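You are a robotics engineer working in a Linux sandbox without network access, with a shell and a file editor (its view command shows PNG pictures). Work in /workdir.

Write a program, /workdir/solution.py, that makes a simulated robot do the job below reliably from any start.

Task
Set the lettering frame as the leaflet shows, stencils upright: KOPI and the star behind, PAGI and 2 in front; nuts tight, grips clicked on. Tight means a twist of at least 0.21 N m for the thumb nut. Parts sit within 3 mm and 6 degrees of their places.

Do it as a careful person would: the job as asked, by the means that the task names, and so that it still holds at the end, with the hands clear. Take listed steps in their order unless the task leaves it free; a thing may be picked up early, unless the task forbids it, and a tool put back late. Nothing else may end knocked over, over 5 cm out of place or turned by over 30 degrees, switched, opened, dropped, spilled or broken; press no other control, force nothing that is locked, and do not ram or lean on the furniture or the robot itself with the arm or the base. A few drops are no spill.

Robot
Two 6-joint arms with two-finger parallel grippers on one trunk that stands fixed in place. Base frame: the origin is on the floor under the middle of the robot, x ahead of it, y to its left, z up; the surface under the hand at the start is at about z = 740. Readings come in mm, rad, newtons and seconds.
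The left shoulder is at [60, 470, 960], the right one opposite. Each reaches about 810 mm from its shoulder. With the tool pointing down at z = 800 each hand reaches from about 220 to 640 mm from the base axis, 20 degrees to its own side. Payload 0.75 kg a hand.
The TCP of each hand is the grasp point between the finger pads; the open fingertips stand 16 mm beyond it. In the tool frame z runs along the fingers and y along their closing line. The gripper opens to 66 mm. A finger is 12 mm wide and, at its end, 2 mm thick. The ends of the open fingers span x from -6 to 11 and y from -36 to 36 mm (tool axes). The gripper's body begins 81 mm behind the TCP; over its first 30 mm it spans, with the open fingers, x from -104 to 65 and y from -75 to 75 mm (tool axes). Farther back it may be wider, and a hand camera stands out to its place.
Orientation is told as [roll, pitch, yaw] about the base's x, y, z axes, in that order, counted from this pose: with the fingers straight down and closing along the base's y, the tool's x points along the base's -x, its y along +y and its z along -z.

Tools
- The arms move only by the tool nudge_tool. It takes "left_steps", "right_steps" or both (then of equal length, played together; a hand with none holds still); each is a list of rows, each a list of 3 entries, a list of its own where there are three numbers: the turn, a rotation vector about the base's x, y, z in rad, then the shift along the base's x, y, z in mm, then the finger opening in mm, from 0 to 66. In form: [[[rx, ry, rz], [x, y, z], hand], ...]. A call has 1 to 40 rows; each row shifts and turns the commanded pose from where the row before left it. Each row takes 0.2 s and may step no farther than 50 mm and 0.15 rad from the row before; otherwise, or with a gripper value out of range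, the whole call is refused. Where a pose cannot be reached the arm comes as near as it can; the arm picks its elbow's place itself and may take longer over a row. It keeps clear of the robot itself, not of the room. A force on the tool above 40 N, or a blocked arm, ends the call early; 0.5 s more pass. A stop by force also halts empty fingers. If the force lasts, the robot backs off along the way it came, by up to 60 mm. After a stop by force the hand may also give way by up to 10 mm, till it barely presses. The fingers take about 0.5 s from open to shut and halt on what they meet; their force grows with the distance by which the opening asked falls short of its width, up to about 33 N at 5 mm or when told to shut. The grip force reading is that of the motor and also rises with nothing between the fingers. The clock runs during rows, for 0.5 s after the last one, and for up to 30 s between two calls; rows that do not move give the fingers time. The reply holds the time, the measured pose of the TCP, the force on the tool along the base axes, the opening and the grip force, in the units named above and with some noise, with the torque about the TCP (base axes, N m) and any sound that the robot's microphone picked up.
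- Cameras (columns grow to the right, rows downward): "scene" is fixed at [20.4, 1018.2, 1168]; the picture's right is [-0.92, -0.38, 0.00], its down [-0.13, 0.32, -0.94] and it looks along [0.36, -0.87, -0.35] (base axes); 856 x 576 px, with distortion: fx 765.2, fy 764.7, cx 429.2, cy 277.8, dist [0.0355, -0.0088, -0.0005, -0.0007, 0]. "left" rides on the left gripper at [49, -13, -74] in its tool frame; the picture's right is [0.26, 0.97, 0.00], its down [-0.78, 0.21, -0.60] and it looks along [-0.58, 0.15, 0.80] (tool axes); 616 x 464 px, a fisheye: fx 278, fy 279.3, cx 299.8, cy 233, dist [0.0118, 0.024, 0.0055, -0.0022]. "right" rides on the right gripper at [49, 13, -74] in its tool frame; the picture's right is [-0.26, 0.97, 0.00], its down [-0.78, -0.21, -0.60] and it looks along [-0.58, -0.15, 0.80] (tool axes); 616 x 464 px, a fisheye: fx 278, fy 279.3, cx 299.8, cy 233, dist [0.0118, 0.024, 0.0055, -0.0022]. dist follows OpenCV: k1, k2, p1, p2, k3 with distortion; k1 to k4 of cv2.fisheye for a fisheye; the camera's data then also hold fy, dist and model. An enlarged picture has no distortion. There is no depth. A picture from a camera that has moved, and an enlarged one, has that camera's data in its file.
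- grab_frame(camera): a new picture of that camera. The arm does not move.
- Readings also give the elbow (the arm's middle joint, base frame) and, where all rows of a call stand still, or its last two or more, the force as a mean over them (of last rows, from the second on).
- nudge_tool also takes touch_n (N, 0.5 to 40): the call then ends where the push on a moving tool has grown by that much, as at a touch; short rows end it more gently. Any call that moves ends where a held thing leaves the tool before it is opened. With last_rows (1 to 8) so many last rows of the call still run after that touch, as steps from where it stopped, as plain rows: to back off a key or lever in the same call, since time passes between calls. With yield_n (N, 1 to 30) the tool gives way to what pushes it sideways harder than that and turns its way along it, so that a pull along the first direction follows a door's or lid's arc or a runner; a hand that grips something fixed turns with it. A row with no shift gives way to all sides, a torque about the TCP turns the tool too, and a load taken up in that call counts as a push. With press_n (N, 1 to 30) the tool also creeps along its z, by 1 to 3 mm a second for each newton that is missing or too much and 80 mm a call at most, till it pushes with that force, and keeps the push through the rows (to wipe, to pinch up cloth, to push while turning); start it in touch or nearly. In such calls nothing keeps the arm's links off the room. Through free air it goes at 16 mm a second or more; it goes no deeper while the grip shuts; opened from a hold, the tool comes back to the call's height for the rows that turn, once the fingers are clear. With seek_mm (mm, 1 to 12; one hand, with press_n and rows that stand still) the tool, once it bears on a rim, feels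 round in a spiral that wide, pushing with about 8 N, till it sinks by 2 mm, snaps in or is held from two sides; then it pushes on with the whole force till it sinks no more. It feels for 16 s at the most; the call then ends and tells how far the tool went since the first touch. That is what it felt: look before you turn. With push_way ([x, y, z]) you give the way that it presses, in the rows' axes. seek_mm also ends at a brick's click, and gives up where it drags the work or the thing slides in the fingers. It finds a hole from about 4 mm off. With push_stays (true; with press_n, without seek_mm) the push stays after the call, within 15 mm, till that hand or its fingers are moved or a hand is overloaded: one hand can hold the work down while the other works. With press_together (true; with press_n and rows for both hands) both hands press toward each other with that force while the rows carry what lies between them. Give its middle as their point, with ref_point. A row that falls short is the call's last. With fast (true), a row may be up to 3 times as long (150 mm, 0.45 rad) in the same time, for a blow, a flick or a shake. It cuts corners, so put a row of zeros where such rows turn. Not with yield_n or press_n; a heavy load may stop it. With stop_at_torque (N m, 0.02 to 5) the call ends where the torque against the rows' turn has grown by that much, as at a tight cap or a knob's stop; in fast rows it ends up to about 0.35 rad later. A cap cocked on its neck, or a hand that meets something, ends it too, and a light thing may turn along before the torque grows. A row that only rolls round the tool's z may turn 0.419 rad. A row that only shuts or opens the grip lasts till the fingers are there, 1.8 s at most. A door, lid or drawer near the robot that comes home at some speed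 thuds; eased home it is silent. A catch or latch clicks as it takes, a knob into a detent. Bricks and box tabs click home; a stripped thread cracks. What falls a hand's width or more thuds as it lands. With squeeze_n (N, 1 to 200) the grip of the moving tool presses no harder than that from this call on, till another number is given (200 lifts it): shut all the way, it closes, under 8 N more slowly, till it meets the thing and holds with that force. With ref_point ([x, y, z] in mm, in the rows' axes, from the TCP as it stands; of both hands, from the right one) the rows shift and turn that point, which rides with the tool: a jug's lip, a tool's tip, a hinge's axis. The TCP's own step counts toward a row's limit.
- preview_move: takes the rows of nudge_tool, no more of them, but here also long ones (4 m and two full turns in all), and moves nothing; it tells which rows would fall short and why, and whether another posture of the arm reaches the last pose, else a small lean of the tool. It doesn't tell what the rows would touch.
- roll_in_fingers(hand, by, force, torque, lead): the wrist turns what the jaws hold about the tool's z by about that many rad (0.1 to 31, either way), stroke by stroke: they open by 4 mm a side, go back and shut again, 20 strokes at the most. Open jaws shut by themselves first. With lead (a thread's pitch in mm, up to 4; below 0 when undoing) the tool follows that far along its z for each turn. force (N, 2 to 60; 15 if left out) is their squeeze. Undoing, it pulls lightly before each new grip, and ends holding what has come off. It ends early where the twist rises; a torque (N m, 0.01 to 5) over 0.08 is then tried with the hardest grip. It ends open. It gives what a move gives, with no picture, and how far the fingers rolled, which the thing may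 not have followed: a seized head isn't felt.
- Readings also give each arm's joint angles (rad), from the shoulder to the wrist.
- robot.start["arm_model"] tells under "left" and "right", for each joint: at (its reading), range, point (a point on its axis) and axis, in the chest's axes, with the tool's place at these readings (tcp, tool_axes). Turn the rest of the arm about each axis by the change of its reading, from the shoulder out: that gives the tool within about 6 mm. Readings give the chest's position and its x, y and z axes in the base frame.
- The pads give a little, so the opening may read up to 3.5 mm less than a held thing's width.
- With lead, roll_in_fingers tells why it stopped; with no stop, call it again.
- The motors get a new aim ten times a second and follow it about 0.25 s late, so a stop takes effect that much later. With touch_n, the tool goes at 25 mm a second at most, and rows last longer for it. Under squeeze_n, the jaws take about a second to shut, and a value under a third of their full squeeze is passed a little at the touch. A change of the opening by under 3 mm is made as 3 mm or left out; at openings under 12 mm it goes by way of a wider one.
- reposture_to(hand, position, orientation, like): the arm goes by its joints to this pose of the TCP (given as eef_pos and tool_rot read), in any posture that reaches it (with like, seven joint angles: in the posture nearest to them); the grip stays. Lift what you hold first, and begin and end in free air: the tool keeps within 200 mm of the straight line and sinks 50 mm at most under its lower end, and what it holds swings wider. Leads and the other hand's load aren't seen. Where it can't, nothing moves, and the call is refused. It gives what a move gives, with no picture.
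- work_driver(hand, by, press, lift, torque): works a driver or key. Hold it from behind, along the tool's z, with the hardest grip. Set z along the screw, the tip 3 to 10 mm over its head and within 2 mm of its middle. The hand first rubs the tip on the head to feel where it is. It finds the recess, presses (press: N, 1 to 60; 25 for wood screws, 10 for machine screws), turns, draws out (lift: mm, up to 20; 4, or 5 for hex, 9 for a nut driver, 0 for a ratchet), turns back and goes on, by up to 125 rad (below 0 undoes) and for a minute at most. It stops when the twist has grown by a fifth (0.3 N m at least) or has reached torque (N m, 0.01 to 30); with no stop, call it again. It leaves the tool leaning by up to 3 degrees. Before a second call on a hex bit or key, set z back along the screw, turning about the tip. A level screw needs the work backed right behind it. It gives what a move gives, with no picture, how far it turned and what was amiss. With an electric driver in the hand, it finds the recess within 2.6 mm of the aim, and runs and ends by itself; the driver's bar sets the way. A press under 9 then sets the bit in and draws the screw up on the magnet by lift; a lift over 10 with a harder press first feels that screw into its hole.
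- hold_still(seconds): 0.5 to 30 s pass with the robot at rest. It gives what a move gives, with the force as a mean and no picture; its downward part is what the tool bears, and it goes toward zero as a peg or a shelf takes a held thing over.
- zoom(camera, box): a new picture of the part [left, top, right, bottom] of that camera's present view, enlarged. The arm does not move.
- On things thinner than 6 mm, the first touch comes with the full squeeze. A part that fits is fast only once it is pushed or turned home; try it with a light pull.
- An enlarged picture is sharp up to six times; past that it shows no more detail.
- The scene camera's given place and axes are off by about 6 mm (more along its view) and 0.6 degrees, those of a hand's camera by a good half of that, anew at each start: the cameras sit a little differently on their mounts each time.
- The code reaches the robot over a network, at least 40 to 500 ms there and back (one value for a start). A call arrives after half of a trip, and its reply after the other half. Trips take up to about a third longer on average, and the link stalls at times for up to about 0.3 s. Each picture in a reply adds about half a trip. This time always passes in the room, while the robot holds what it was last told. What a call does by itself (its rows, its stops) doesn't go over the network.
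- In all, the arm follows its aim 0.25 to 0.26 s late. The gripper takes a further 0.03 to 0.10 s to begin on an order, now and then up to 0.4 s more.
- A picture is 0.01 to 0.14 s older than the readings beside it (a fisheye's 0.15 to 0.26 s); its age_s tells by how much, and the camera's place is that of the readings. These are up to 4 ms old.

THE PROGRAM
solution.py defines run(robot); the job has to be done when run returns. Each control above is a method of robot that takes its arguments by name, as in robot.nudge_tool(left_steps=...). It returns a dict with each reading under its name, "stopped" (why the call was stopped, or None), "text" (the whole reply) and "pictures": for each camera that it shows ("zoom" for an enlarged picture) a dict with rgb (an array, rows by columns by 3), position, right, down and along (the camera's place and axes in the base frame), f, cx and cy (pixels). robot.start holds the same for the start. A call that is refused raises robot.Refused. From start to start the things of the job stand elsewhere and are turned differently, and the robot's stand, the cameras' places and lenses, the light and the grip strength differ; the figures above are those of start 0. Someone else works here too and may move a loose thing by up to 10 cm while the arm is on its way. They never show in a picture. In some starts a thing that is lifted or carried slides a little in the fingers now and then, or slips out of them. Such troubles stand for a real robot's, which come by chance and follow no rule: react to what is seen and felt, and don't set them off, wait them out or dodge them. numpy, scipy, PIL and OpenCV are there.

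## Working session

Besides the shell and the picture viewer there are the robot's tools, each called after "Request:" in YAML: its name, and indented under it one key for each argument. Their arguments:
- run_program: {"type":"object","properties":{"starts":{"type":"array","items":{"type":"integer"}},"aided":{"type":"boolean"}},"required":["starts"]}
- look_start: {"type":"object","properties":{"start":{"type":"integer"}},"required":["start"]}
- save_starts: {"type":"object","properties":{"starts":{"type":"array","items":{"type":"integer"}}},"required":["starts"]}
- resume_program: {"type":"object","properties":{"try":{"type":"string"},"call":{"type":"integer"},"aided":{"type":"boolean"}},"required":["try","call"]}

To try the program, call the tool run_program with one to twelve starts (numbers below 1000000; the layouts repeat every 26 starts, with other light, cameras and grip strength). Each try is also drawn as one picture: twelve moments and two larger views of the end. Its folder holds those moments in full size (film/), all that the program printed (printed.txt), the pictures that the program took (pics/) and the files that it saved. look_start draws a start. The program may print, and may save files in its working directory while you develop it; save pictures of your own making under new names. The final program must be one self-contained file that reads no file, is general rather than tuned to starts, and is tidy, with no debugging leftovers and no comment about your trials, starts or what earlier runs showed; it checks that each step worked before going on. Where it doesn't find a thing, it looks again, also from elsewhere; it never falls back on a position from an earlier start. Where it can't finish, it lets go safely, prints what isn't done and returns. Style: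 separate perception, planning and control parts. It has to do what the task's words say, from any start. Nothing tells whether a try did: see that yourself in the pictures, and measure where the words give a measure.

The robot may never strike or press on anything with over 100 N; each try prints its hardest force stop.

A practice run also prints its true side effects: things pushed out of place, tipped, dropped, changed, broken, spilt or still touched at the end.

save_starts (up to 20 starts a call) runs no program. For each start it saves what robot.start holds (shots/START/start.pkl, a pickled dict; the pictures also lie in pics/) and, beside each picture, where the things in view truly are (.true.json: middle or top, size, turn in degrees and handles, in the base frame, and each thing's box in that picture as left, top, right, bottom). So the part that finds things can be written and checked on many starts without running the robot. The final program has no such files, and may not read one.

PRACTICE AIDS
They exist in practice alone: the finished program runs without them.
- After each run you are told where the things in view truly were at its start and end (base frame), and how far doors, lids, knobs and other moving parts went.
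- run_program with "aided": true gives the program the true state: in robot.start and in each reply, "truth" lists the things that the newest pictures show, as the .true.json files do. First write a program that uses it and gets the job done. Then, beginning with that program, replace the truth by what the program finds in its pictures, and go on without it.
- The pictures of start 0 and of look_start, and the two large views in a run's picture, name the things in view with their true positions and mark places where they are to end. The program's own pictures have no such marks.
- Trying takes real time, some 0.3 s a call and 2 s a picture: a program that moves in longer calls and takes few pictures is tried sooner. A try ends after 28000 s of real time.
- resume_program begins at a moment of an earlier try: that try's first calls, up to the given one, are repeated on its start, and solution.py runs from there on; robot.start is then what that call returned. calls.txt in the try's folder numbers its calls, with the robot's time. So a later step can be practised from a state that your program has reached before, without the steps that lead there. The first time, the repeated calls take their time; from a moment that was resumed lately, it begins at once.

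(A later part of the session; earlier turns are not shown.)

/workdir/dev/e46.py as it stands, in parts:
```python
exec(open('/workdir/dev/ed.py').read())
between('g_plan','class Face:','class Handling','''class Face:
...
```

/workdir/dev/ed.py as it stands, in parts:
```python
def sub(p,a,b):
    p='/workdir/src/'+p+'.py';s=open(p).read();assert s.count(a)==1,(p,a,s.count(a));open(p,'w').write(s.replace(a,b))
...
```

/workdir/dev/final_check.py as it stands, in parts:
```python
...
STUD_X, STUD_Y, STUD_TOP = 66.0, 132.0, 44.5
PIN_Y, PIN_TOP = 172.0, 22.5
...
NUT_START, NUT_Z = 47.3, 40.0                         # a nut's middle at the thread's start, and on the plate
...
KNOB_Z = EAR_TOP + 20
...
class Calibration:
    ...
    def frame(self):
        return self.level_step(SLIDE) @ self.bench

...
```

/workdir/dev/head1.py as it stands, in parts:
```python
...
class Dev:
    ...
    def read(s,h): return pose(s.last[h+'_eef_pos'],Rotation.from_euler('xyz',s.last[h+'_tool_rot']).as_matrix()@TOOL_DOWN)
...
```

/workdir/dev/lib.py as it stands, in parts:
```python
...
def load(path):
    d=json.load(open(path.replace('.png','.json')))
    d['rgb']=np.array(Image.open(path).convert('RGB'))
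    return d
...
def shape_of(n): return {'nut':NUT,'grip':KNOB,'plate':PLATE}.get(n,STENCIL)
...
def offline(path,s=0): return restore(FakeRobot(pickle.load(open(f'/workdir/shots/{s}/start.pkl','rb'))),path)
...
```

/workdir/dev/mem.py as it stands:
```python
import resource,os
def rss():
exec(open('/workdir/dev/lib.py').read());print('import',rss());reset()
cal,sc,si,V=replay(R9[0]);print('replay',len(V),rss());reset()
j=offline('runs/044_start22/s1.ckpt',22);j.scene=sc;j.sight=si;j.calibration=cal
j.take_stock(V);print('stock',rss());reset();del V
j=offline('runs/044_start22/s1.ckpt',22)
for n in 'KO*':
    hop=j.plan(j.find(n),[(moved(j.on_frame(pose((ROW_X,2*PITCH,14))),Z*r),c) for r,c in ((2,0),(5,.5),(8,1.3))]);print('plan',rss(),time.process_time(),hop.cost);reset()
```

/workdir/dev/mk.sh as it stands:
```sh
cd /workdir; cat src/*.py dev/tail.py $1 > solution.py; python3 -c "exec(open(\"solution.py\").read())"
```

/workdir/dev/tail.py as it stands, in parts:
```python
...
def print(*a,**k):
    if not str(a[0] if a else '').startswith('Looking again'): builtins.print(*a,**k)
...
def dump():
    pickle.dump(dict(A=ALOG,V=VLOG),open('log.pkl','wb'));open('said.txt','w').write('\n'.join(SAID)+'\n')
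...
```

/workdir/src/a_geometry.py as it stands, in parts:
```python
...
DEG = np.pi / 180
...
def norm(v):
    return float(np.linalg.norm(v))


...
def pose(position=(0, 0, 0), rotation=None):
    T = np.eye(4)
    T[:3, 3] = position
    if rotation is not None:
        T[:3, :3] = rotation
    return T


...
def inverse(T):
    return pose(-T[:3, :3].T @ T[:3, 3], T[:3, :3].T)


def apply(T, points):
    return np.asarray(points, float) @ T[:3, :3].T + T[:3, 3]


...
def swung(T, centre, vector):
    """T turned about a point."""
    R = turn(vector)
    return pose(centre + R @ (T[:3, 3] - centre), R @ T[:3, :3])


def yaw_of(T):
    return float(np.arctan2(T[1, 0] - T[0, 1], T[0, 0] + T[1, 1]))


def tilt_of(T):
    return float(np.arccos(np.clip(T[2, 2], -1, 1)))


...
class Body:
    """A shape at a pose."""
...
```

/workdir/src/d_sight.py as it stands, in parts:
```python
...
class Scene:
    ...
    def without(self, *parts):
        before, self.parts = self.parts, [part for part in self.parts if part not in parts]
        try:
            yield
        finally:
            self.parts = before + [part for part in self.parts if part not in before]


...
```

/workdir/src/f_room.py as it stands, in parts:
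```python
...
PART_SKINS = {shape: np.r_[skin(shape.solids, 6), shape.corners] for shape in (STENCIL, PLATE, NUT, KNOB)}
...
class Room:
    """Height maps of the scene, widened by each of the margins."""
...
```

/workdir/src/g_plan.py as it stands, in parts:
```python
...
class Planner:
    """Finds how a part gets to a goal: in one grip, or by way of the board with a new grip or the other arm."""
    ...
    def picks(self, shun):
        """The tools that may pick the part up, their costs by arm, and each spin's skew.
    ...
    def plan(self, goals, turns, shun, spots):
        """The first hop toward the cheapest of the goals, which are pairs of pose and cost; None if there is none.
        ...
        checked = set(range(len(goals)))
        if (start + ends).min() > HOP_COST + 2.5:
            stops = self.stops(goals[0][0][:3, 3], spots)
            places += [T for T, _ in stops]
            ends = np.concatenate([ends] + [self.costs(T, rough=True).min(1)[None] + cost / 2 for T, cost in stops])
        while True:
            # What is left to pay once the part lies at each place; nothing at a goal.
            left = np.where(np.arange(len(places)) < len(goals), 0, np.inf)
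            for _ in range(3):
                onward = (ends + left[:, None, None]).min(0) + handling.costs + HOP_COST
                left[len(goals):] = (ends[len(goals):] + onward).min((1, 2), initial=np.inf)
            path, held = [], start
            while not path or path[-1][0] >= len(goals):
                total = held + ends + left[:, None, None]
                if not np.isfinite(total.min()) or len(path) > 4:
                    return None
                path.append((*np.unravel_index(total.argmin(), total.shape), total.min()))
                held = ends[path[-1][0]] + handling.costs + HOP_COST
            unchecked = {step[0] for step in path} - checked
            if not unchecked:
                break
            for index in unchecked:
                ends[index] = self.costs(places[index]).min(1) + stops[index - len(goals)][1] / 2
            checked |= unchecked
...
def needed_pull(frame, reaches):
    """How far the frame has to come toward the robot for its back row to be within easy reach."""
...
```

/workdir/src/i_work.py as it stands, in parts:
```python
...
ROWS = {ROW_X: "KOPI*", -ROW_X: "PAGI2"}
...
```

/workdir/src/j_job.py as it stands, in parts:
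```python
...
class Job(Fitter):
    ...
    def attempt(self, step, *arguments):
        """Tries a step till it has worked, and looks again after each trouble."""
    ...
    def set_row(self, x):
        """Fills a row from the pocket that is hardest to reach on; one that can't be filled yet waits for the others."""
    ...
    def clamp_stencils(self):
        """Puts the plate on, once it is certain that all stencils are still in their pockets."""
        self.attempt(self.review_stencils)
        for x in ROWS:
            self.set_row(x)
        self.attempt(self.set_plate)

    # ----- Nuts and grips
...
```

View /workdir/dev/a.png

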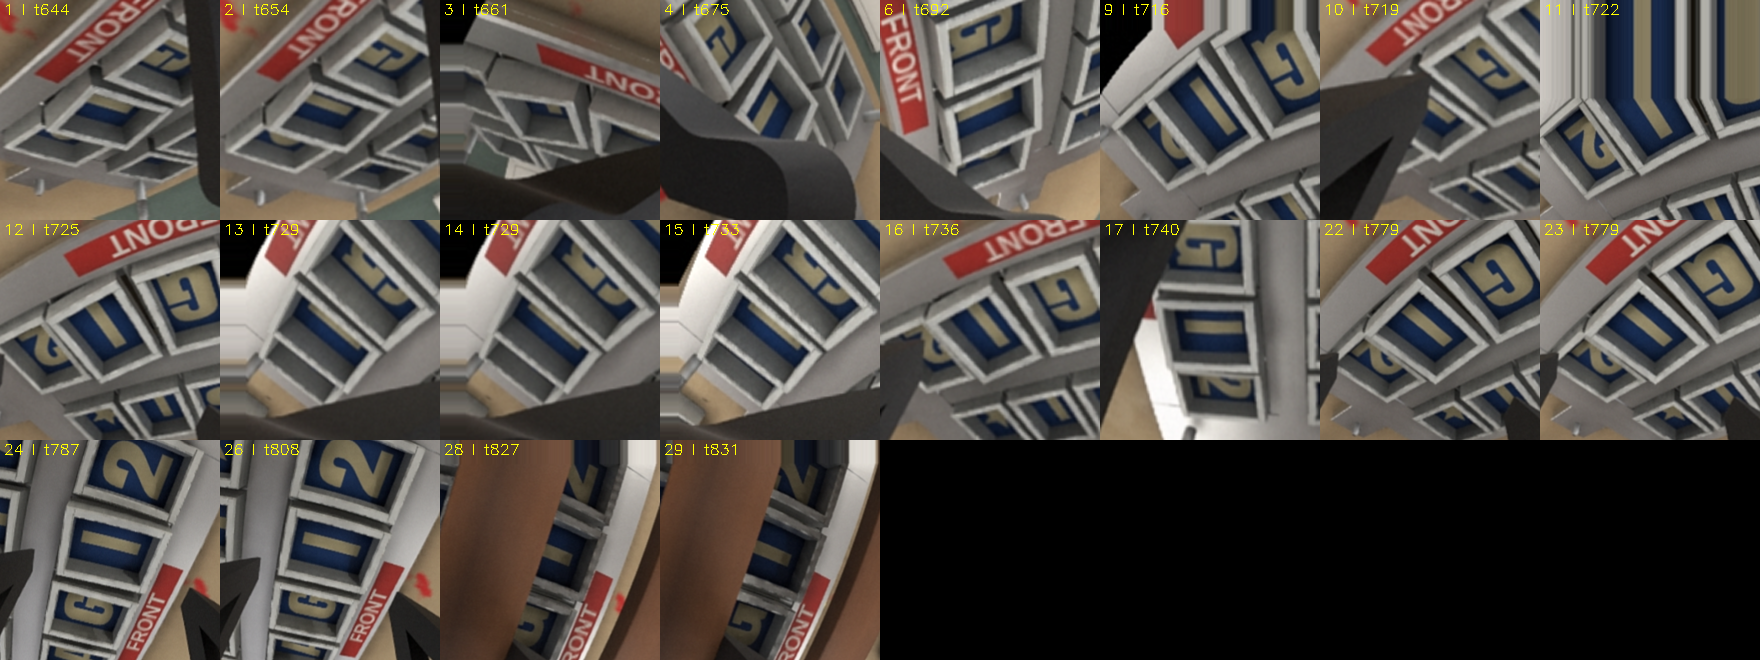

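```bash
cd /workdir && cat dev/lib.py dev/t76.py dev/ed.py dev/sum.sh; sed -n 1,180p src/b_models.py | cut -c1-170 | grep -v '^ *"' 
```

```text
import sys,glob,json,pickle,time
from PIL import Image
for f in sorted(glob.glob('/workdir/src/*.py')):
    exec(compile(open(f).read(),f,'exec'))
np.set_printoptions(precision=2,suppress=True,linewidth=170)
def load(path):
    d=json.load(open(path.replace('.png','.json')))
    d['rgb']=np.array(Image.open(path).convert('RGB'))
    return d
def save(im,f='/workdir/dev/a.png'): Image.fromarray(im).save(f)
def hcat(L):
    h=max(a.shape[0] for a in L);return np.hstack([np.pad(a,((0,h-a.shape[0]),(0,0),(0,0))) for a in L])
def vcat(L):
    w=max(a.shape[1] for a in L);return np.vstack([np.pad(a,((0,0),(0,w-a.shape[1]),(0,0))) for a in L])
def tile(L,n): return vcat([hcat(L[i:i+n]) for i in range(0,len(L),n)])
def draw(view,outlines,k=2,crop=None,text=None,gam=1):
    im=cv2.resize(view.rgb,None,fx=k,fy=k,interpolation=cv2.INTER_CUBIC)
    if gam!=1: im=(255*(im/255.)**gam).astype(np.uint8)
    for o in outlines:
        if o.view is not view or not len(o): continue
        for p,f,m in zip(o.pixels(),o.found,o.misses()):
            q=(p+.5)*k-.5
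            cv2.circle(im,(int(q[0]*16),int(q[1]*16)),16,(0,255,0) if f and abs(m)<1.3 else (255,0,255) if f else (255,255,0),-1,cv2.LINE_AA,4)
    if crop: im=np.ascontiguousarray(im[int(max(0,crop[1])*k):int(crop[3]*k),int(max(0,crop[0])*k):int(crop[2]*k)])
    if text: cv2.putText(im,text,(3,14),0,.5,(255,255,0))
    return im
def mount(h):
    s=1 if h=='right' else -1
    R=np.array([[-.26*s,.97,0],[-.78,-.21*s,-.6],[-.58,-.15*s,.8]]).T
    u,_,v=np.linalg.svd(R);return pose((49,13*s,-74),u@v)
DOWN0=np.diag([-1.,1,-1])
def toolpose(r,h): return pose(r[h+'_eef_pos'],Rotation.from_euler('xyz',r[h+'_tool_rot']).as_matrix()@DOWN0)
OFF={0:(0,0),1:(0,0),2:(-50,0),3:(0,50),4:(100,-100),5:(100,-50),6:(0,0),7:(50,-50),8:(0,-50),9:(0,-100),10:(0,50),11:(0,-100),12:(50,-50),13:(50,50),14:(50,-50),15:(0,0),16:(0,50),17:(0,-100),18:(0,0),19:(0,-100),20:(0,50),21:(0,0),22:(0,0),23:(0,0),24:(50,-50),25:(50,50)}
def truth0(s):
    T={}
    for c in ['scene','left','right']:
        for t in json.load(open(f'/workdir/shots/{s%26}/pics/000_{c}.true.json'))['things']:
            T[(t['name'],tuple(t['centre']))]=t
    return list(T.values())
def scene0(s,F=(501,160)):
    ox,oy=OFF[s%26]
    T=flat_pose(F[0]+ox,F[1]+oy,752)
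    B=[Body(FRAME,T,'frame'),Body(BENCH,T.copy(),'bench'),Body(PLATE,flat_pose(471+ox,485+oy,765,np.pi/2),'plate')]
    B+=[Body(STENCIL,flat_pose(*t['centre'],np.radians(t['yaw']+90)),t['name']) for t in truth0(s) if 'stencil' in t['name']]
    return B
def rig0(st):
    ch={h:Kinematics(st['arm_model'][h],np.array(st['chest position'])) for h in HANDS}
    M={h:inverse(toolpose(st,h))@View(st['pictures'][h]).told for h in HANDS}
    cal=Calibration(ch,M);sc=Scene();return cal,sc,Sight(cal,sc)
def replay(run):
    L=pickle.load(open(f'runs/{run}/log.pkl','rb'));st=L[0]['start'];cal,sc,si=rig0(st)
    v=si.view(st['pictures']['left'],'left',66);si.fit_mount(v);assert si.find_frame(v)
    si.fit_mount(si.view(st['pictures']['right'],'right',66));V=[]
    for e in L[1:]:
        if 'pic' not in e: continue
        v=si.view(e['pic'],e['h'],e['opening']);si.fit_mount(v);ok=si.find_frame(v) if e['first'] else si.localise(v)
        v.ok=ok;v.rel=inverse(sc.frame.T)@v.T;V.append(v)
    for v in V: si.localise(v,learn=False)
    return cal,sc,si,V
import glob as _g
R9=sorted(p.split('/')[-1] for p in _g.glob('/workdir/runs/009_*'))
def fullscene(run):
    cal,sc,si,V=replay(run)
    for n,T in pickle.load(open(f'dev/parts_{run}.pkl','rb')): sc.parts.append(Body({'stencil':STENCIL,'nut':NUT,'grip':KNOB}[n],T,n))
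    return cal,sc,si,V
def angs(T): return (tool_angles(T)/DEG).round().astype(int)
def shape_of(n): return {'nut':NUT,'grip':KNOB,'plate':PLATE}.get(n,STENCIL)
def runviews(run):
    run=sorted(_g.glob(f'/workdir/runs/{run}*'))[-1];L=pickle.load(open(run+'/log.pkl','rb'))
    P=[p for p in sorted(_g.glob(run+'/pics/*.png'),key=lambda p:int(p.split('/')[-1].split('_')[0])) if not p.split('/')[-1].startswith('000') and 'zoom' not in p and 'scene' not in p]
    return L,P
def getview(L,P,i):
    d=L['V'][i];v=View(load(P[i]));v.T=d['T'];v.d=d;v.side=d['side']
    sh=[b.shape for b in hand_bodies(np.eye(4),0)]+([shape_of(d['load'])] if d['load'] else [])
    v.carried=[Body(s,T) for s,T in zip(sh,d['carried'])] if 'carried' in d else hand_bodies(inverse(mount(d['side'])),d['opening'])
    sc=Scene();sc.put_frame(d['frame'] if d.get('frame') is not None else flat_pose(501,160,752));sc.parts=[Body(shape_of(n),T,n) for n,T in d['parts']]
    if d.get('bench') is not None: sc.bench.T=d['bench']
    return v,sc
def show(run,idx,k=1,n=3,f='dev/a.png',over=True,crop=None):
    L,P=runviews(run);ims=[]
    for i in idx:
        v,sc=getview(L,P,i);O=[Outline(v,b,sc.bodies) for b in sc.bodies] if over else []
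        if v.d['load'] and over:
            h=v.hand[-1];v.carried=v.carried[:-1];O.append(Outline(v,h,sc.bodies,behind=METAL))
        for o in O: o.search(3)
        ims.append(draw(v,O,k,crop,f"{i%len(L['V'])} {v.side} t={v.d['t']:.0f} {v.d['placed']} {v.d['share']:.2f} {v.d['count']}",.8))
    save(tile(ims,n),f)
exec(open('/workdir/dev/tail.py').read().split('def dump')[0])
class FakeRobot:
    def __init__(s,st): s.start=st
def offline(path,s=0): return restore(FakeRobot(pickle.load(open(f'/workdir/shots/{s}/start.pkl','rb'))),path)
def atview(run,ck,i):
    j=offline(f'/workdir/runs/{run}/{ck}.ckpt',int(run.split('start')[1])%26);d=pickle.load(open(f'/workdir/runs/{run}/log.pkl','rb'))['V'][i]
    j.scene.parts=[Body(shape_of(n),T,n) for n,T in d['parts']];j.scene.frame.T=d['frame'];j.scene.fitted={}
    for p in j.lying_on_frame(j.scene.parts):
        if p.T[2,2]>.999: j.scene.fitted[p]=inverse(d['frame'])@p.T
    return j
def hopinfo(h): return None if h is None else '%s w%g pick %s place %s at %s last %s cost %.1f'%(h.side,h.width,angs(h.pick),angs(h.place),h.rest[:3,3].round(),h.last,h.cost)
exec(open('/workdir/dev/lib.py').read())
for i in (14,125,-3):
  j=atview('045_start76','s5',i);nut=min(j.scene.loose,key=lambda p:norm(p.at-(332,270,754)));print(i,nut.at,nut.T[:3,2],j.scene.frame.T[:3,3])
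  stud=j.studs[3];goals=[(j.on_frame(stud.place(NUT_START+5)),0)]
  for what in ([],[p for p in j.scene.loose if p.name=='grip']):
    with j.scene.without(nut,*what):
        P=Planner(nut,Room(j.scene),j.reaches);print(len(what),hopinfo(P.plan(goals,np.linspace(0,-FLAT,7),[],90)))
        T=P.tools(nut.T);c=P.costs(nut.T);r=P.costs(nut.T,rough=True);pc=P.posture_costs(T)
        print(' posture ok',np.isfinite(pc).sum(),'reach ok',np.isfinite(r).sum((1,2)),'room ok',np.isfinite(c).sum((1,2)))
        if not what:
          for s,g in zip(*np.nonzero(np.isfinite(r).any(0))):
            tips,rest=hand_skin(35.5);print('   ',s,angs(T[s,g]),r[:,s,g],c[:,s,g],'tips %.1f rest %.1f'%(P.room.depth(apply(T[s,g],tips),0),P.room.depth(apply(T[s,g],rest),2))) if np.isfinite(c[:,s,g]).any() and i==-3 else 0
def sub(p,a,b):
    p='/workdir/src/'+p+'.py';s=open(p).read();assert s.count(a)==1,(p,a,s.count(a));open(p,'w').write(s.replace(a,b))
def between(p,a,b,new):
    p='/workdir/src/'+p+'.py';s=open(p).read();assert s.count(a)==1,(p,a,s.count(a));i=s.index(a);k=s.index(b,i) if b else len(s);open(p,'w').write(s[:i]+new+s[k:])
for d in "$@"; do echo == $d; grep -E "TROUBLE|TIGHTENED|heard|DONE|stopped|FELL|BLOCK|swivel" /workdir/runs/$d/said.txt | sed -e 's/TIGHTENED \([0-9.]*\) by \([-0-9]*\) slips \([0-9]\).*/T\1,\2,\3/; s/TROUBLE /!/; s/DONE.*/#/; s/the //g' | cut -c1-110 | paste -sd'|' | sed 's/  */ /g'; done


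# =====================================================================================
# Part models
# =====================================================================================

UNKNOWN, BOARD, TABLE, METAL, GREY, GREY_SIDE, BLUE, WOOD, RED, BLACK, FINGER, BORE = range(12)
# How each paint looks under white light: log brightness, log red / blue, log red / green.
LOOKS = np.array([[np.nan] * 3, [4.75, 0.34, 0.12], [4.45, -0.05, -0.12], [4.95, 0, 0], [5.2, 0.05, 0.01],
                  [4.75, 0.05, 0.01], [3.75, -0.88, -0.42], [4.55, 0.55, 0.3], [4.3, 1.15, 1.05],
                  [3.85, -0.02, -0.01], [3.65, 0, 0], [3.1, -0.02, -0.01]])

TABLE_Z, BOARD_Z = 740.0, 752.0
FRAME_TOP, LEDGE, EAR_TOP = 13.0, 6.0, 10.5           # above the board
STUD_X, STUD_Y, STUD_TOP = 66.0, 132.0, 44.5
PIN_Y, PIN_TOP = 172.0, 22.5
ROW_X, PITCH = 39.0, 44.45
PLATE_Z = 27.0                                        # the plate's middle when it lies on the stencils
NUT_START, NUT_Z = 47.3, 40.0                         # a nut's middle at the thread's start, and on the plate
LEAD, FLAT = 1.25, np.pi / 4                          # the thread's pitch; the turn from one flat of a nut to the next
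KNOB_Z = EAR_TOP + 20
BOARD_X, BOARD_Y = (-195.0, 135.0), (-450.0, 450.0)   # in the frame's axes
TABLE_EDGE, WORK_Y = -235.0, (-545.0, 510.0)          # beyond these the table is not cleared for the job


def frame_shape():
    solids = []
    for s in (1, -1):
        solids += [box((-90, 90), (s * 109.5, s * 150), (0, FRAME_TOP), METAL, UNKNOWN, 2),
                   box((s * 65.5, s * 90), (-113, 113), (0, FRAME_TOP), METAL, UNKNOWN, 2),
                   box((-20, 20), (s * 149, s * 190), (0, EAR_TOP), METAL, UNKNOWN, 0.6),
                   box((s * 60, s * 66), (-110, 110), (0, LEDGE), METAL, UNKNOWN),
                   lathe([(4, EAR_TOP), (4, PIN_TOP - 3), (2, PIN_TOP)], UNKNOWN, centre=(0, s * PIN_Y), facets=8)]
        solids += [lathe([(4.2, FRAME_TOP), (4.2, STUD_TOP)], UNKNOWN, centre=(t * STUD_X, s * STUD_Y), facets=8)
                   for t in (1, -1)]
        solids += [box((-66, 66), (s * y - 1.5, s * y + 1.5), (0, FRAME_TOP), METAL, UNKNOWN, (0, 1.4))
                   for y in (PITCH / 2, PITCH * 1.5)]
    solids += [box((-12.5, 12.5), (-113, 113), (0, FRAME_TOP), METAL, UNKNOWN, 2),
               box((-18, 18), (-110, 110), (0, LEDGE), METAL, UNKNOWN),
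               box((-85, -71), (-45, 45), (FRAME_TOP, FRAME_TOP + 0.2), RED)]
    return Shape(solids, 5.0)


def bench_shape():
    return Shape([box(BOARD_X, BOARD_Y, (TABLE_Z - BOARD_Z, 0), BOARD),
                  box((TABLE_EDGE, 330), (-800, 700), (-40, TABLE_Z - BOARD_Z), TABLE, UNKNOWN)], 4.0)


def stencil_shape():
    solids = [box((-21.6, 21.6), (-15.6, 15.6), (-8, -4.7), BLUE)]
    for s in (1, -1):
        solids += [box((s * 21.5, s * 26), (-20, 20), (-6, 8), GREY, GREY_SIDE),
                   box((-26, 26), (s * 15.5, s * 20), (-6, 8), GREY, GREY_SIDE)]
    return Shape(solids, 4.0)


def plate_shape():
    solids = [box((-16.5, 16.5), (-107, 107), (-4.3, 5), WOOD)]
    for s in (1, -1):
        solids += [box((-90, 90), (s * 106, s * 150), (-4.3, 5), WOOD),
                   box((s * 61.5, s * 90), (-107, 107), (-4.3, 5), WOOD)]
        solids += [lathe([(5.7, 4), (5.7, 5.1)], BORE, centre=(t * STUD_X, s * STUD_Y), facets=8) for t in (1, -1)]
    return Shape(solids, 5.0)


def nut_shape():
    return Shape([lathe([(14.85, -2.6), (14.85, 8)], BLACK, facets=8), lathe([(9, -8), (9, -2)], BLACK),
                  lathe([(4.7, -8.1), (4.7, 8.1)], BORE, facets=12)], 2.0)


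def knob_shape():
    return Shape([lathe([(11, -20), (11, -7.5)], RED, facets=24),
                  lathe([(11, -8), (14, 4), (14, 15), (10, 20)], RED, facets=24)], 2.2)


SIGNS, SYMMETRIC = "KOPI*AG2R7", "OI"
# The stencils' floors from above, in cells of 1.5 mm, in the order of SIGNS.
SIGN_PICTURES = """
................... ................... ................... ................... ...................
..+++++....+++++... ................... ..+++++++++++...... ........+++........ ...................
.######+..######+.. ....+++++++++++.... .+############+.... .......+###+....... ...................
.######+..######... ...#############... .###############+.. .......+###+....... ...................
.######+.+######... ..###############.. .################.. .......#####....... .........+.........
.######+.######+... .+#######+#######+. .+######++#######+. .......#####....... ........+#+........
.######+.######.... .+######...######+. .#######...######+. .......#####....... ........+#+........
.######++#####+.... .+######...######+. .#######...#######. .......#####....... ........###........
.######+######+.... .+######...######+. .#######...#######. .......#####....... .......+###+.......
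.#############..... .+######...######+. .#######...######+. .......#####....... .......#####.......
.############+..... .#######...#######. .#######+++######+. .......#####....... ++###############++
.############+..... .#######...#######. .################+. .......#####....... .+###############+.
.#############..... .#######...#######. .###############+.. .......#####....... ...+###########+...
.#############..... .#######...#######. .##############+... .......#####....... ....+#########+....
.#############+.... .#######...#######. .########+++++..... .......#####....... .....+#######+.....
.######++######.... .+######...######+. .#######........... .......#####....... .....+#######+.....
.######+.######.... .+######...######+. .#######........... .......#####....... .....#########.....
.######+.######+... .+######...######+. .#######........... .......#####....... ....+####+####+....
.######+.+######... .+######...######+. .+######........... .......#####....... ....+##+...+##+....
.######+..######... .+#######+#######+. .+######........... .......#####....... ....++.......++....
.+#####+..+#####+.. ..###############.. .+######........... .......#####....... ....+.........+....
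.++++++...+#####+.. ...#############... .+++++++........... .......+###+....... ...................
.+++++++...#####+.. ....+++++++++++.... ..++++++........... .......+###+....... ...................
................... ................... ................... ........+++........ ...................
................... ................... ................... ................... ...................

................... ................... ................... ................... ...................
.....+++++++++..... ......+++++........ .......++++........ ..+++++++++++...... ..+++++++++++++++..
....###########.... ...++#########+.... ....+#########+.... .+#############+... ..###############+.
....###########.... ..+#############... ...#############... .###############+.. ..###############+.
....###########.... ..##############+.. ..+##############.. .################+. ..###############+.
....###########.... .+######+++######.. ..#######+#######+. .#######+++######+. ..++++++++#######+.
...+#####+#####+... .#######...######+. .+######...######+. .#######...######+. ..........#######..
...+#####+#####+... .#######...######+. .+######...######+. .#######...######+. .........#######+..
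...+#####.#####+... .#######...+#####+. .+######...######+. .#######...######+. ........+#######...
...######.######... .#######........... .+######...######+. .#######+++######+. ........#######+...
...######.######... .#######..+++++++.. .....++...+######.. .###############+.. .......+######+....
...######.######... .#######.########+. .........+######+.. .##############+... .......#######.....
...#####+.+#####... .#######.########+. .........#######... .##############+... ......#######+.....
..+#####+.+#####+.. .#######.+#######+. ........#######.... .#######++#######.. ......#######......
..+#####+.+#####+.. .#######..+######+. ......+#######..... .#######..+######+. .....#######+......
..+#####...#####+.. .#######...######+. .....+#######...... .#######..+######+. .....#######.......
..+######+######+.. .#######...######+. ....+######+....... .#######..+######+. ....+######+.......
..###############.. .#######...######+. ...+######+........ .+######..+######+. ....#######........
..###############.. .+######...######+. ..+######+......... .+######..+######+. ...+#######........
..###############.. .+######++#######+. ..#######++++###+.. .+######..+######+. ...+######+........
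..#####+...+#####.. ..++++++++#######+. ..###############+. .+######..+#####++. ...+++###+.........
..+++++.....+++++.. ...+++++++##+++#++. ..+++++++++######+. ..++++++..+####+++. ....++++++.........
..+++++.....+++++.. ....+++####+...#++. ..+++++++++++###+.. ..++++++..+####++.. ...+++++++.........
................... ................... ................... ................... ...................
................... ................... ................... ................... ..#................
GLYPHS = dict(zip(SIGNS, (np.array([[".+#".index(mark) / 2 for mark in line.split()[k]] for line in block.splitlines()])
                          for block in SIGN_PICTURES.strip().split("\n\n") for k in range(5))))

PAD = np.array([3.4, 0, 11.0])       # the point of the pads that a grip is centred on, in the tool's axes
# Cross-sections of a finger: z, then its corners in x and y. The pad lies in the plane y = 0.
FINGER_LAYERS = [(16, [(-1.6, 0.1), (8.4, 0.1), (8.1, 2), (-1.6, 2)]),
                 (-20, [(-14.4, 3.5), (13, 2), (15.5, 17.5), (-19, 17)]),
                 (-40, [(-30, 2), (25, 2), (25, 25), (-30, 25)]),
                 (-78, [(-28, 3), (20, 3), (20, 27), (-28, 27)])]


def finger_shape(s, layers):
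    rings = [[(x, s * y, z) for x, y in corners] for z, corners in layers]
    return Shape([Solid(a + b, FINGER) for a, b in zip(rings, rings[1:])], 0.6, 17)


FRAME, BENCH, STENCIL, PLATE, NUT, KNOB = (frame_shape(), bench_shape(), stencil_shape(), plate_shape(),
                                           nut_shape(), knob_shape())
STUD_RIMS = [(3.0, STUD_TOP), (3.8, STUD_TOP - 1.4)]      # radius and height of the edges round a post's tip
PIN_RIMS = [(1.8, PIN_TOP), (4.2, PIN_TOP - 3.7)]
STENCIL_WALLS = Shape(STENCIL.solids[1:])
FINGERTIPS = {s: finger_shape(s, FINGER_LAYERS[:2]) for s in (1, -1)}
FINGER_ROOTS = {s: finger_shape(s, FINGER_LAYERS[1:]) for s in (1, -1)}
PALM = Shape([box((-45, 30), (-80, 80), (-110, -72), FINGER)], 20.0)


def hand_bodies(tool, opening):
    return [Body(shapes[s], tool @ pose((0, s * opening / 2, 0)))
            for shapes in (FINGERTIPS, FINGER_ROOTS) for s in (1, -1)] + [Body(PALM, tool)]


# The rest of the hand, in the tool's axes: rail and motor, camera, and the bracket opposite it.
HAND_BLOCKS = [box((-30, 30), (-75, 75), (-115, -78), FINGER), box((-36, 36), (-45, 45), (-230, -110), FINGER),
               box((25, 65), (-36, 36), (-125, -81), FINGER), box((-104, -25), (-30, 30), (-140, -90), FINGER)]
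# The slats that the plate lies on at first, in its axes.
SLATS = Shape([box((-90, 90), (s * 105, s * 150), (-13, -4), UNKNOWN) for s in (1, -1)], 200)
# The end of the board where the stencils lie at first, in the frame's axes.
STENCILS_PLACE = Shape([box(BOARD_X, (BOARD_Y[0], -235), (0, 5), UNKNOWN)], 200)
# Room that is kept free: the robot's stand, and in the frame's axes the leaflet and the table's right end.
STAND = Shape([box((0, 182), (-620, 620), (770, 836), UNKNOWN)], 200)
SURROUNDS = Shape([Solid([(x, y, z) for y in (-350, 350) for x, z in ((148, -12), (300, 250), (450, 250), (450, -12))],
                         UNKNOWN), box((-150, 200), (-800, WORK_Y[0] - 15), (-12, 60), UNKNOWN)], 200)
```

```bash
cd /workdir && cat > dev/mc0.py <<'E'
exec(open('/workdir/dev/lib.py').read())
best={}
for p in sorted(glob.glob('runs/*/s1.ckpt')):
    s=int(p.split('start')[1].split('/')[0]);best[s%26]=p
rows=[]
for l,p in sorted(best.items()):
    try: j=offline(p,l)
    except Exception as e: print(l,p,repr(e)[:60]);continue
    B=j.scene.bench.T
    o=[]
    for q in j.scene.parts:
        if q.name in('nut','grip'):
            T=inverse(B)@q.T;rows.append((l,q.name,T));o.append('%s(%d,%d,%d|%d)'%(q.name[0],*T[:3,3],tilt_of(T)/DEG))
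    print(l,p[5:-8],B[:2,3].round(),round(yaw_of(B)/DEG),' '.join(o))
pickle.dump((best,rows),open('dev/mc0.pkl','wb'))
E
python3 dev/mc0.py
```

```text
2 031_start28 [448. 170.] 0 g(-169,-179,13|84) g(-225,231,2|78) n(-129,35,8|1) n(-166,-118,8|1) n(-148,-60,8|1) n(-138,158,8|3)
3 045_start29 [502. 212.] 5 g(-146,-176,13|82) g(-233,193,2|77) n(-145,-89,8|0) n(-142,90,8|0) n(-211,50,1|90) n(-143,177,11|165)
4 034_start56 [604.  80.] 0 g(-205,-184,8|113) g(-124,90,14|79) n(-162,39,8|0) n(-164,-113,8|0) n(-205,98,0|21) n(-143,192,8|0)
5 033_start31 [610. 122.] 0 g(-167,155,13|82) g(-178,-157,16|75) n(-148,100,8|0) n(-195,34,8|2) n(-133,15,8|0) n(-160,-96,8|0)
6 035_start58 [493. 164.] 5 g(-171,-171,13|82) g(-221,136,1|83) n(-147,99,8|0) n(-193,-50,9|2) n(-213,76,2|90) n(-150,4,8|0)
7 033_start33 [535. 110.] 5 g(-174,-126,13|82) g(-228,111,8|178) n(-207,-46,0|18) n(-130,-6,8|0) n(-169,50,8|0) n(-132,131,8|0)
8 044_start34 [517. 116.] -5 g(-171,18,13|84) g(-135,-482,8|178) n(-206,-156,-1|28) n(-135,111,8|0) n(-166,198,8|0) n(-194,134,11|0)
9 031_start35 [520.  53.] 0 g(-158,-165,14|81) g(-154,202,12|84) n(-147,-32,7|1) n(-168,96,8|5) n(-209,-96,4|90) n(-140,43,8|4)
10 031_start36 [496. 224.] 0 g(-130,-159,13|83) g(-191,184,13|81) n(-219,94,1|90) n(-212,23,1|90) n(-212,-142,2|87) n(-141,53,8|4)
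11 034_start63 [496.  62.] 0 g(-135,-78,13|81) g(-226,191,2|80) n(-182,127,8|4) n(-178,-165,8|0) n(-190,-30,9|2) n(-215,36,1|90)
12 035_start64 [559.  86.] 0 g(-145,-123,14|80) g(-175,124,13|78) n(-207,13,0|27) n(-205,-64,0|22) n(-148,-31,8|0) n(-121,-180,8|0)
13 033_start39 [553. 206.] 0 g(-175,-199,10|84) g(-172,205,14|87) n(-212,22,0|18) n(-192,-139,7|2) n(-215,-21,2|92) n(-129,60,8|4)
14 035_start66 [565. 116.] 0 g(-179,-191,13|82) g(-120,164,13|81) n(-183,88,7|1) n(-147,-32,8|0) n(-147,-97,8|0) n(-157,26,8|0)
15 038_start15 [517. 164.] 0 g(-182,100,13|83) g(-224,-155,2|79) n(-139,146,8|0) n(-137,-180,8|0) n(-131,-127,8|0) n(-130,81,8|0)
16 038_start16 [490. 197.] 0 g(-130,-182,13|81) g(-130,194,13|85) n(-148,-33,8|0) n(-178,49,8|0) n(-156,141,8|0) n(-214,-51,2|90)
17 045_start69 [505.  44.] -5 g(-147,168,20|0) g(-213,-176,8|0) n(-204,82,0|53) n(-193,-116,9|0) n(-143,18,8|0) n(-187,-55,9|2)
18 045_start44 [526. 164.] -5 g(-128,-83,13|82) g(-147,168,20|0) n(-208,-148,0|30) n(-191,-18,8|1) n(-155,107,8|0) n(-211,55,1|90)
19 045_start71 [484.  68.] 0 g(-212,27,1|80) g(-190,205,14|82) n(-245,-98,2|79) n(-132,-45,8|0) n(-118,135,8|0) n(-194,119,8|0)
20 034_start72 [511. 209.] 5 g(-207,191,7|109) g(-212,-139,1|82) n(-155,-61,8|0) n(-162,-178,8|0) n(-210,110,1|89) n(-204,55,1|47)
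21 045_start73 [499. 140.] 0 g(-139,-100,13|82) g(-151,-47,13|83) n(-209,-120,-3|0) n(-171,-194,8|0) n(-194,-8,8|2) n(-211,-55,1|89)
22 045_start48 [520. 167.] 0 g(-173,-169,13|84) g(-135,146,13|83) n(-170,49,8|0) n(-194,-89,8|0) n(-204,0,1|45) n(-122,98,8|0)
23 045_start49 [502. 152.] 0 g(-143,-489,2|80) g(-179,146,14|80) n(-206,-155,0|19) n(-206,49,0|37) n(-162,-83,8|0) n(-185,-23,8|1)
24 045_start76 [538. 101.] 0 g(-130,-51,13|83) g(-149,66,14|80) n(-206,-147,-1|35) n(-206,168,2|56) n(-135,-115,8|0) n(-209,-26,-2|13)
25 031_start51 [538. 209.] 0 g(-141,-120,13|83) g(-116,144,14|80) n(-206,-122,0|34) n(-206,87,0|43) n(-149,-8,8|4) n(-168,-56,8|0)
```

```bash
cd /workdir && nproc && cat > dev/mc1.py <<'E'
exec(open('/workdir/dev/lib.py').read())
best,rows=pickle.load(open('dev/mc0.pkl','rb'));seed=int(sys.argv[1]);rng=np.random.default_rng(seed);N=int(sys.argv[2])
def sample(j):
    B=j.scene.bench.T;P=[]
    for name in ['nut']*4+['grip']*2:
        R=[T for l,n,T in rows if n==name]
        while True:
            T=R[rng.integers(len(R))].copy()
            if rng.random()<.5: M=np.diag([1,-1,1,1.]);T=M@T@M
            T[1,3]=rng.uniform(-200,200)
            if T[0,3]>-180 or T[2,2]>.999: T=swung(T,T[:3,3],Z*rng.uniform(0,7))
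            b=Body(shape_of(name),B@T,name);S=apply(b.T,PART_SKINS[b.shape])
            if all(norm(b.at-q.at)>(40 if name=='nut' else 0) and np.linalg.norm(S[:,None]-apply(q.T,PART_SKINS[q.shape])[None],axis=-1).min()>3.5 and norm(b.at-q.at)>24 for q in P): break
        P.append(b)
    return P
def scene_for(l):
    j=offline(best[l],l);j.origin=j.scene.bench.T
    P=sample(j);j.scene.parts=[p for p in j.scene.parts if p.name in 'R7']+P;j.scene.fitted={}
    j.scene.frame.T=j.origin.copy();return j,P
if __name__=='__main__':
  bad=[];t0=time.time()
  for k in range(N):
    l=list(best)[rng.integers(len(best))];j,P=scene_for(l)
    pull=needed_pull(j.origin,j.reaches);F=j.origin@pose((-pull,0,0))
    for name in ('nut','grip'):
        goal=[(F@pose((-STUD_X,STUD_Y,NUT_START+25)),0)] if name=='nut' else [(F@pose((0,PIN_Y,KNOB_Z+25)),0)]
        todo=[p for p in P if p.name==name]
        for _ in range(4):
            n=len(todo)
            for p in list(todo):
                with j.scene.without(p):
                    PL=Planner(p,Room(j.scene),j.reaches);h=PL.plan(goal,(0,),[],24) or PL.plan(goal,(0,),[],90)
                if h: todo.remove(p);j.scene.parts.remove(p)
            if len(todo) in(0,n): break
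        for p in todo:
            with j.scene.without(p): a=np.isfinite(Planner(p,Room(j.scene),j.reaches).picks([])[1]).sum()
            with j.scene.without(*[q for q in P if q in j.scene.parts]): b=np.isfinite(Planner(p,Room(j.scene),j.reaches).picks([])[1]).sum()
            T=inverse(j.origin)@p.T
            print(k,'layout',l,p.name,T[:3,3].round(),T[:3,2],'picks',a,'alone',b,'nearest',sorted((round(norm(q.at-p.at)),q.name) for q in j.scene.parts if q is not p)[:2],flush=True)
            bad.append((l,[(q.name,q.T) for q in j.scene.parts],p.T))
        for p in todo: j.scene.parts.remove(p)
  print('done',N,time.time()-t0);pickle.dump(bad,open('dev/mc1_%d.pkl'%seed,'wb'))
E
(OMP_NUM_THREADS=1 python3 dev/mc1.py 1 50 > dev/r1.txt 2>&1 & OMP_NUM_THREADS=1 python3 dev/mc1.py 2 50 > dev/r2.txt 2>&1; wait); cat dev/r1.txt dev/r2.txt
```

```text
2
26 layout 23 grip [-136.   18.    8.] [ 0.01 -0.03 -1.  ] picks 0 alone 0 nearest [(275, 'R'), (437, '7')]
33 layout 7 grip [-136.  -86.    8.] [ 0.03 -0.01 -1.  ] picks 0 alone 0 nearest [(176, 'R'), (342, '7')]
37 layout 4 grip [-136. -114.    8.] [ 0.    0.03 -1.  ] picks 0 alone 0 nearest [(150, 'R'), (316, '7')]
done 50 197.27417731285095
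19 layout 24 grip [-136.    7.    8.] [ 0.01 -0.03 -1.  ] picks 0 alone 0 nearest [(265, 'R'), (427, '7')]
done 50 185.79621696472168
```

```bash
cd /workdir && cat > dev/e47.py <<'E'
exec(open('/workdir/dev/ed.py').read())
sub('j_job','''        self.attempt(self.review_stencils)
        for x in ROWS:
            self.set_row(x)
        self.attempt(self.set_plate)
''','''        for _ in range(3):
            self.attempt(self.review_stencils)
            if len(self.scene.fitted) == sum(map(len, ROWS.values())):
                break
            for x in ROWS:
                self.set_row(x)
        self.attempt(self.set_plate)
''')
E
python3 dev/e47.py && sh dev/mk.sh dev/full.py && rm -rf dev/old/src_049 && cp -r src dev/old/src_049; pgrep -af mem.py | head -2; df -h /workdir | tail -1
```

```text
/dev/vda        252G  3.2G   78G   4% /
```

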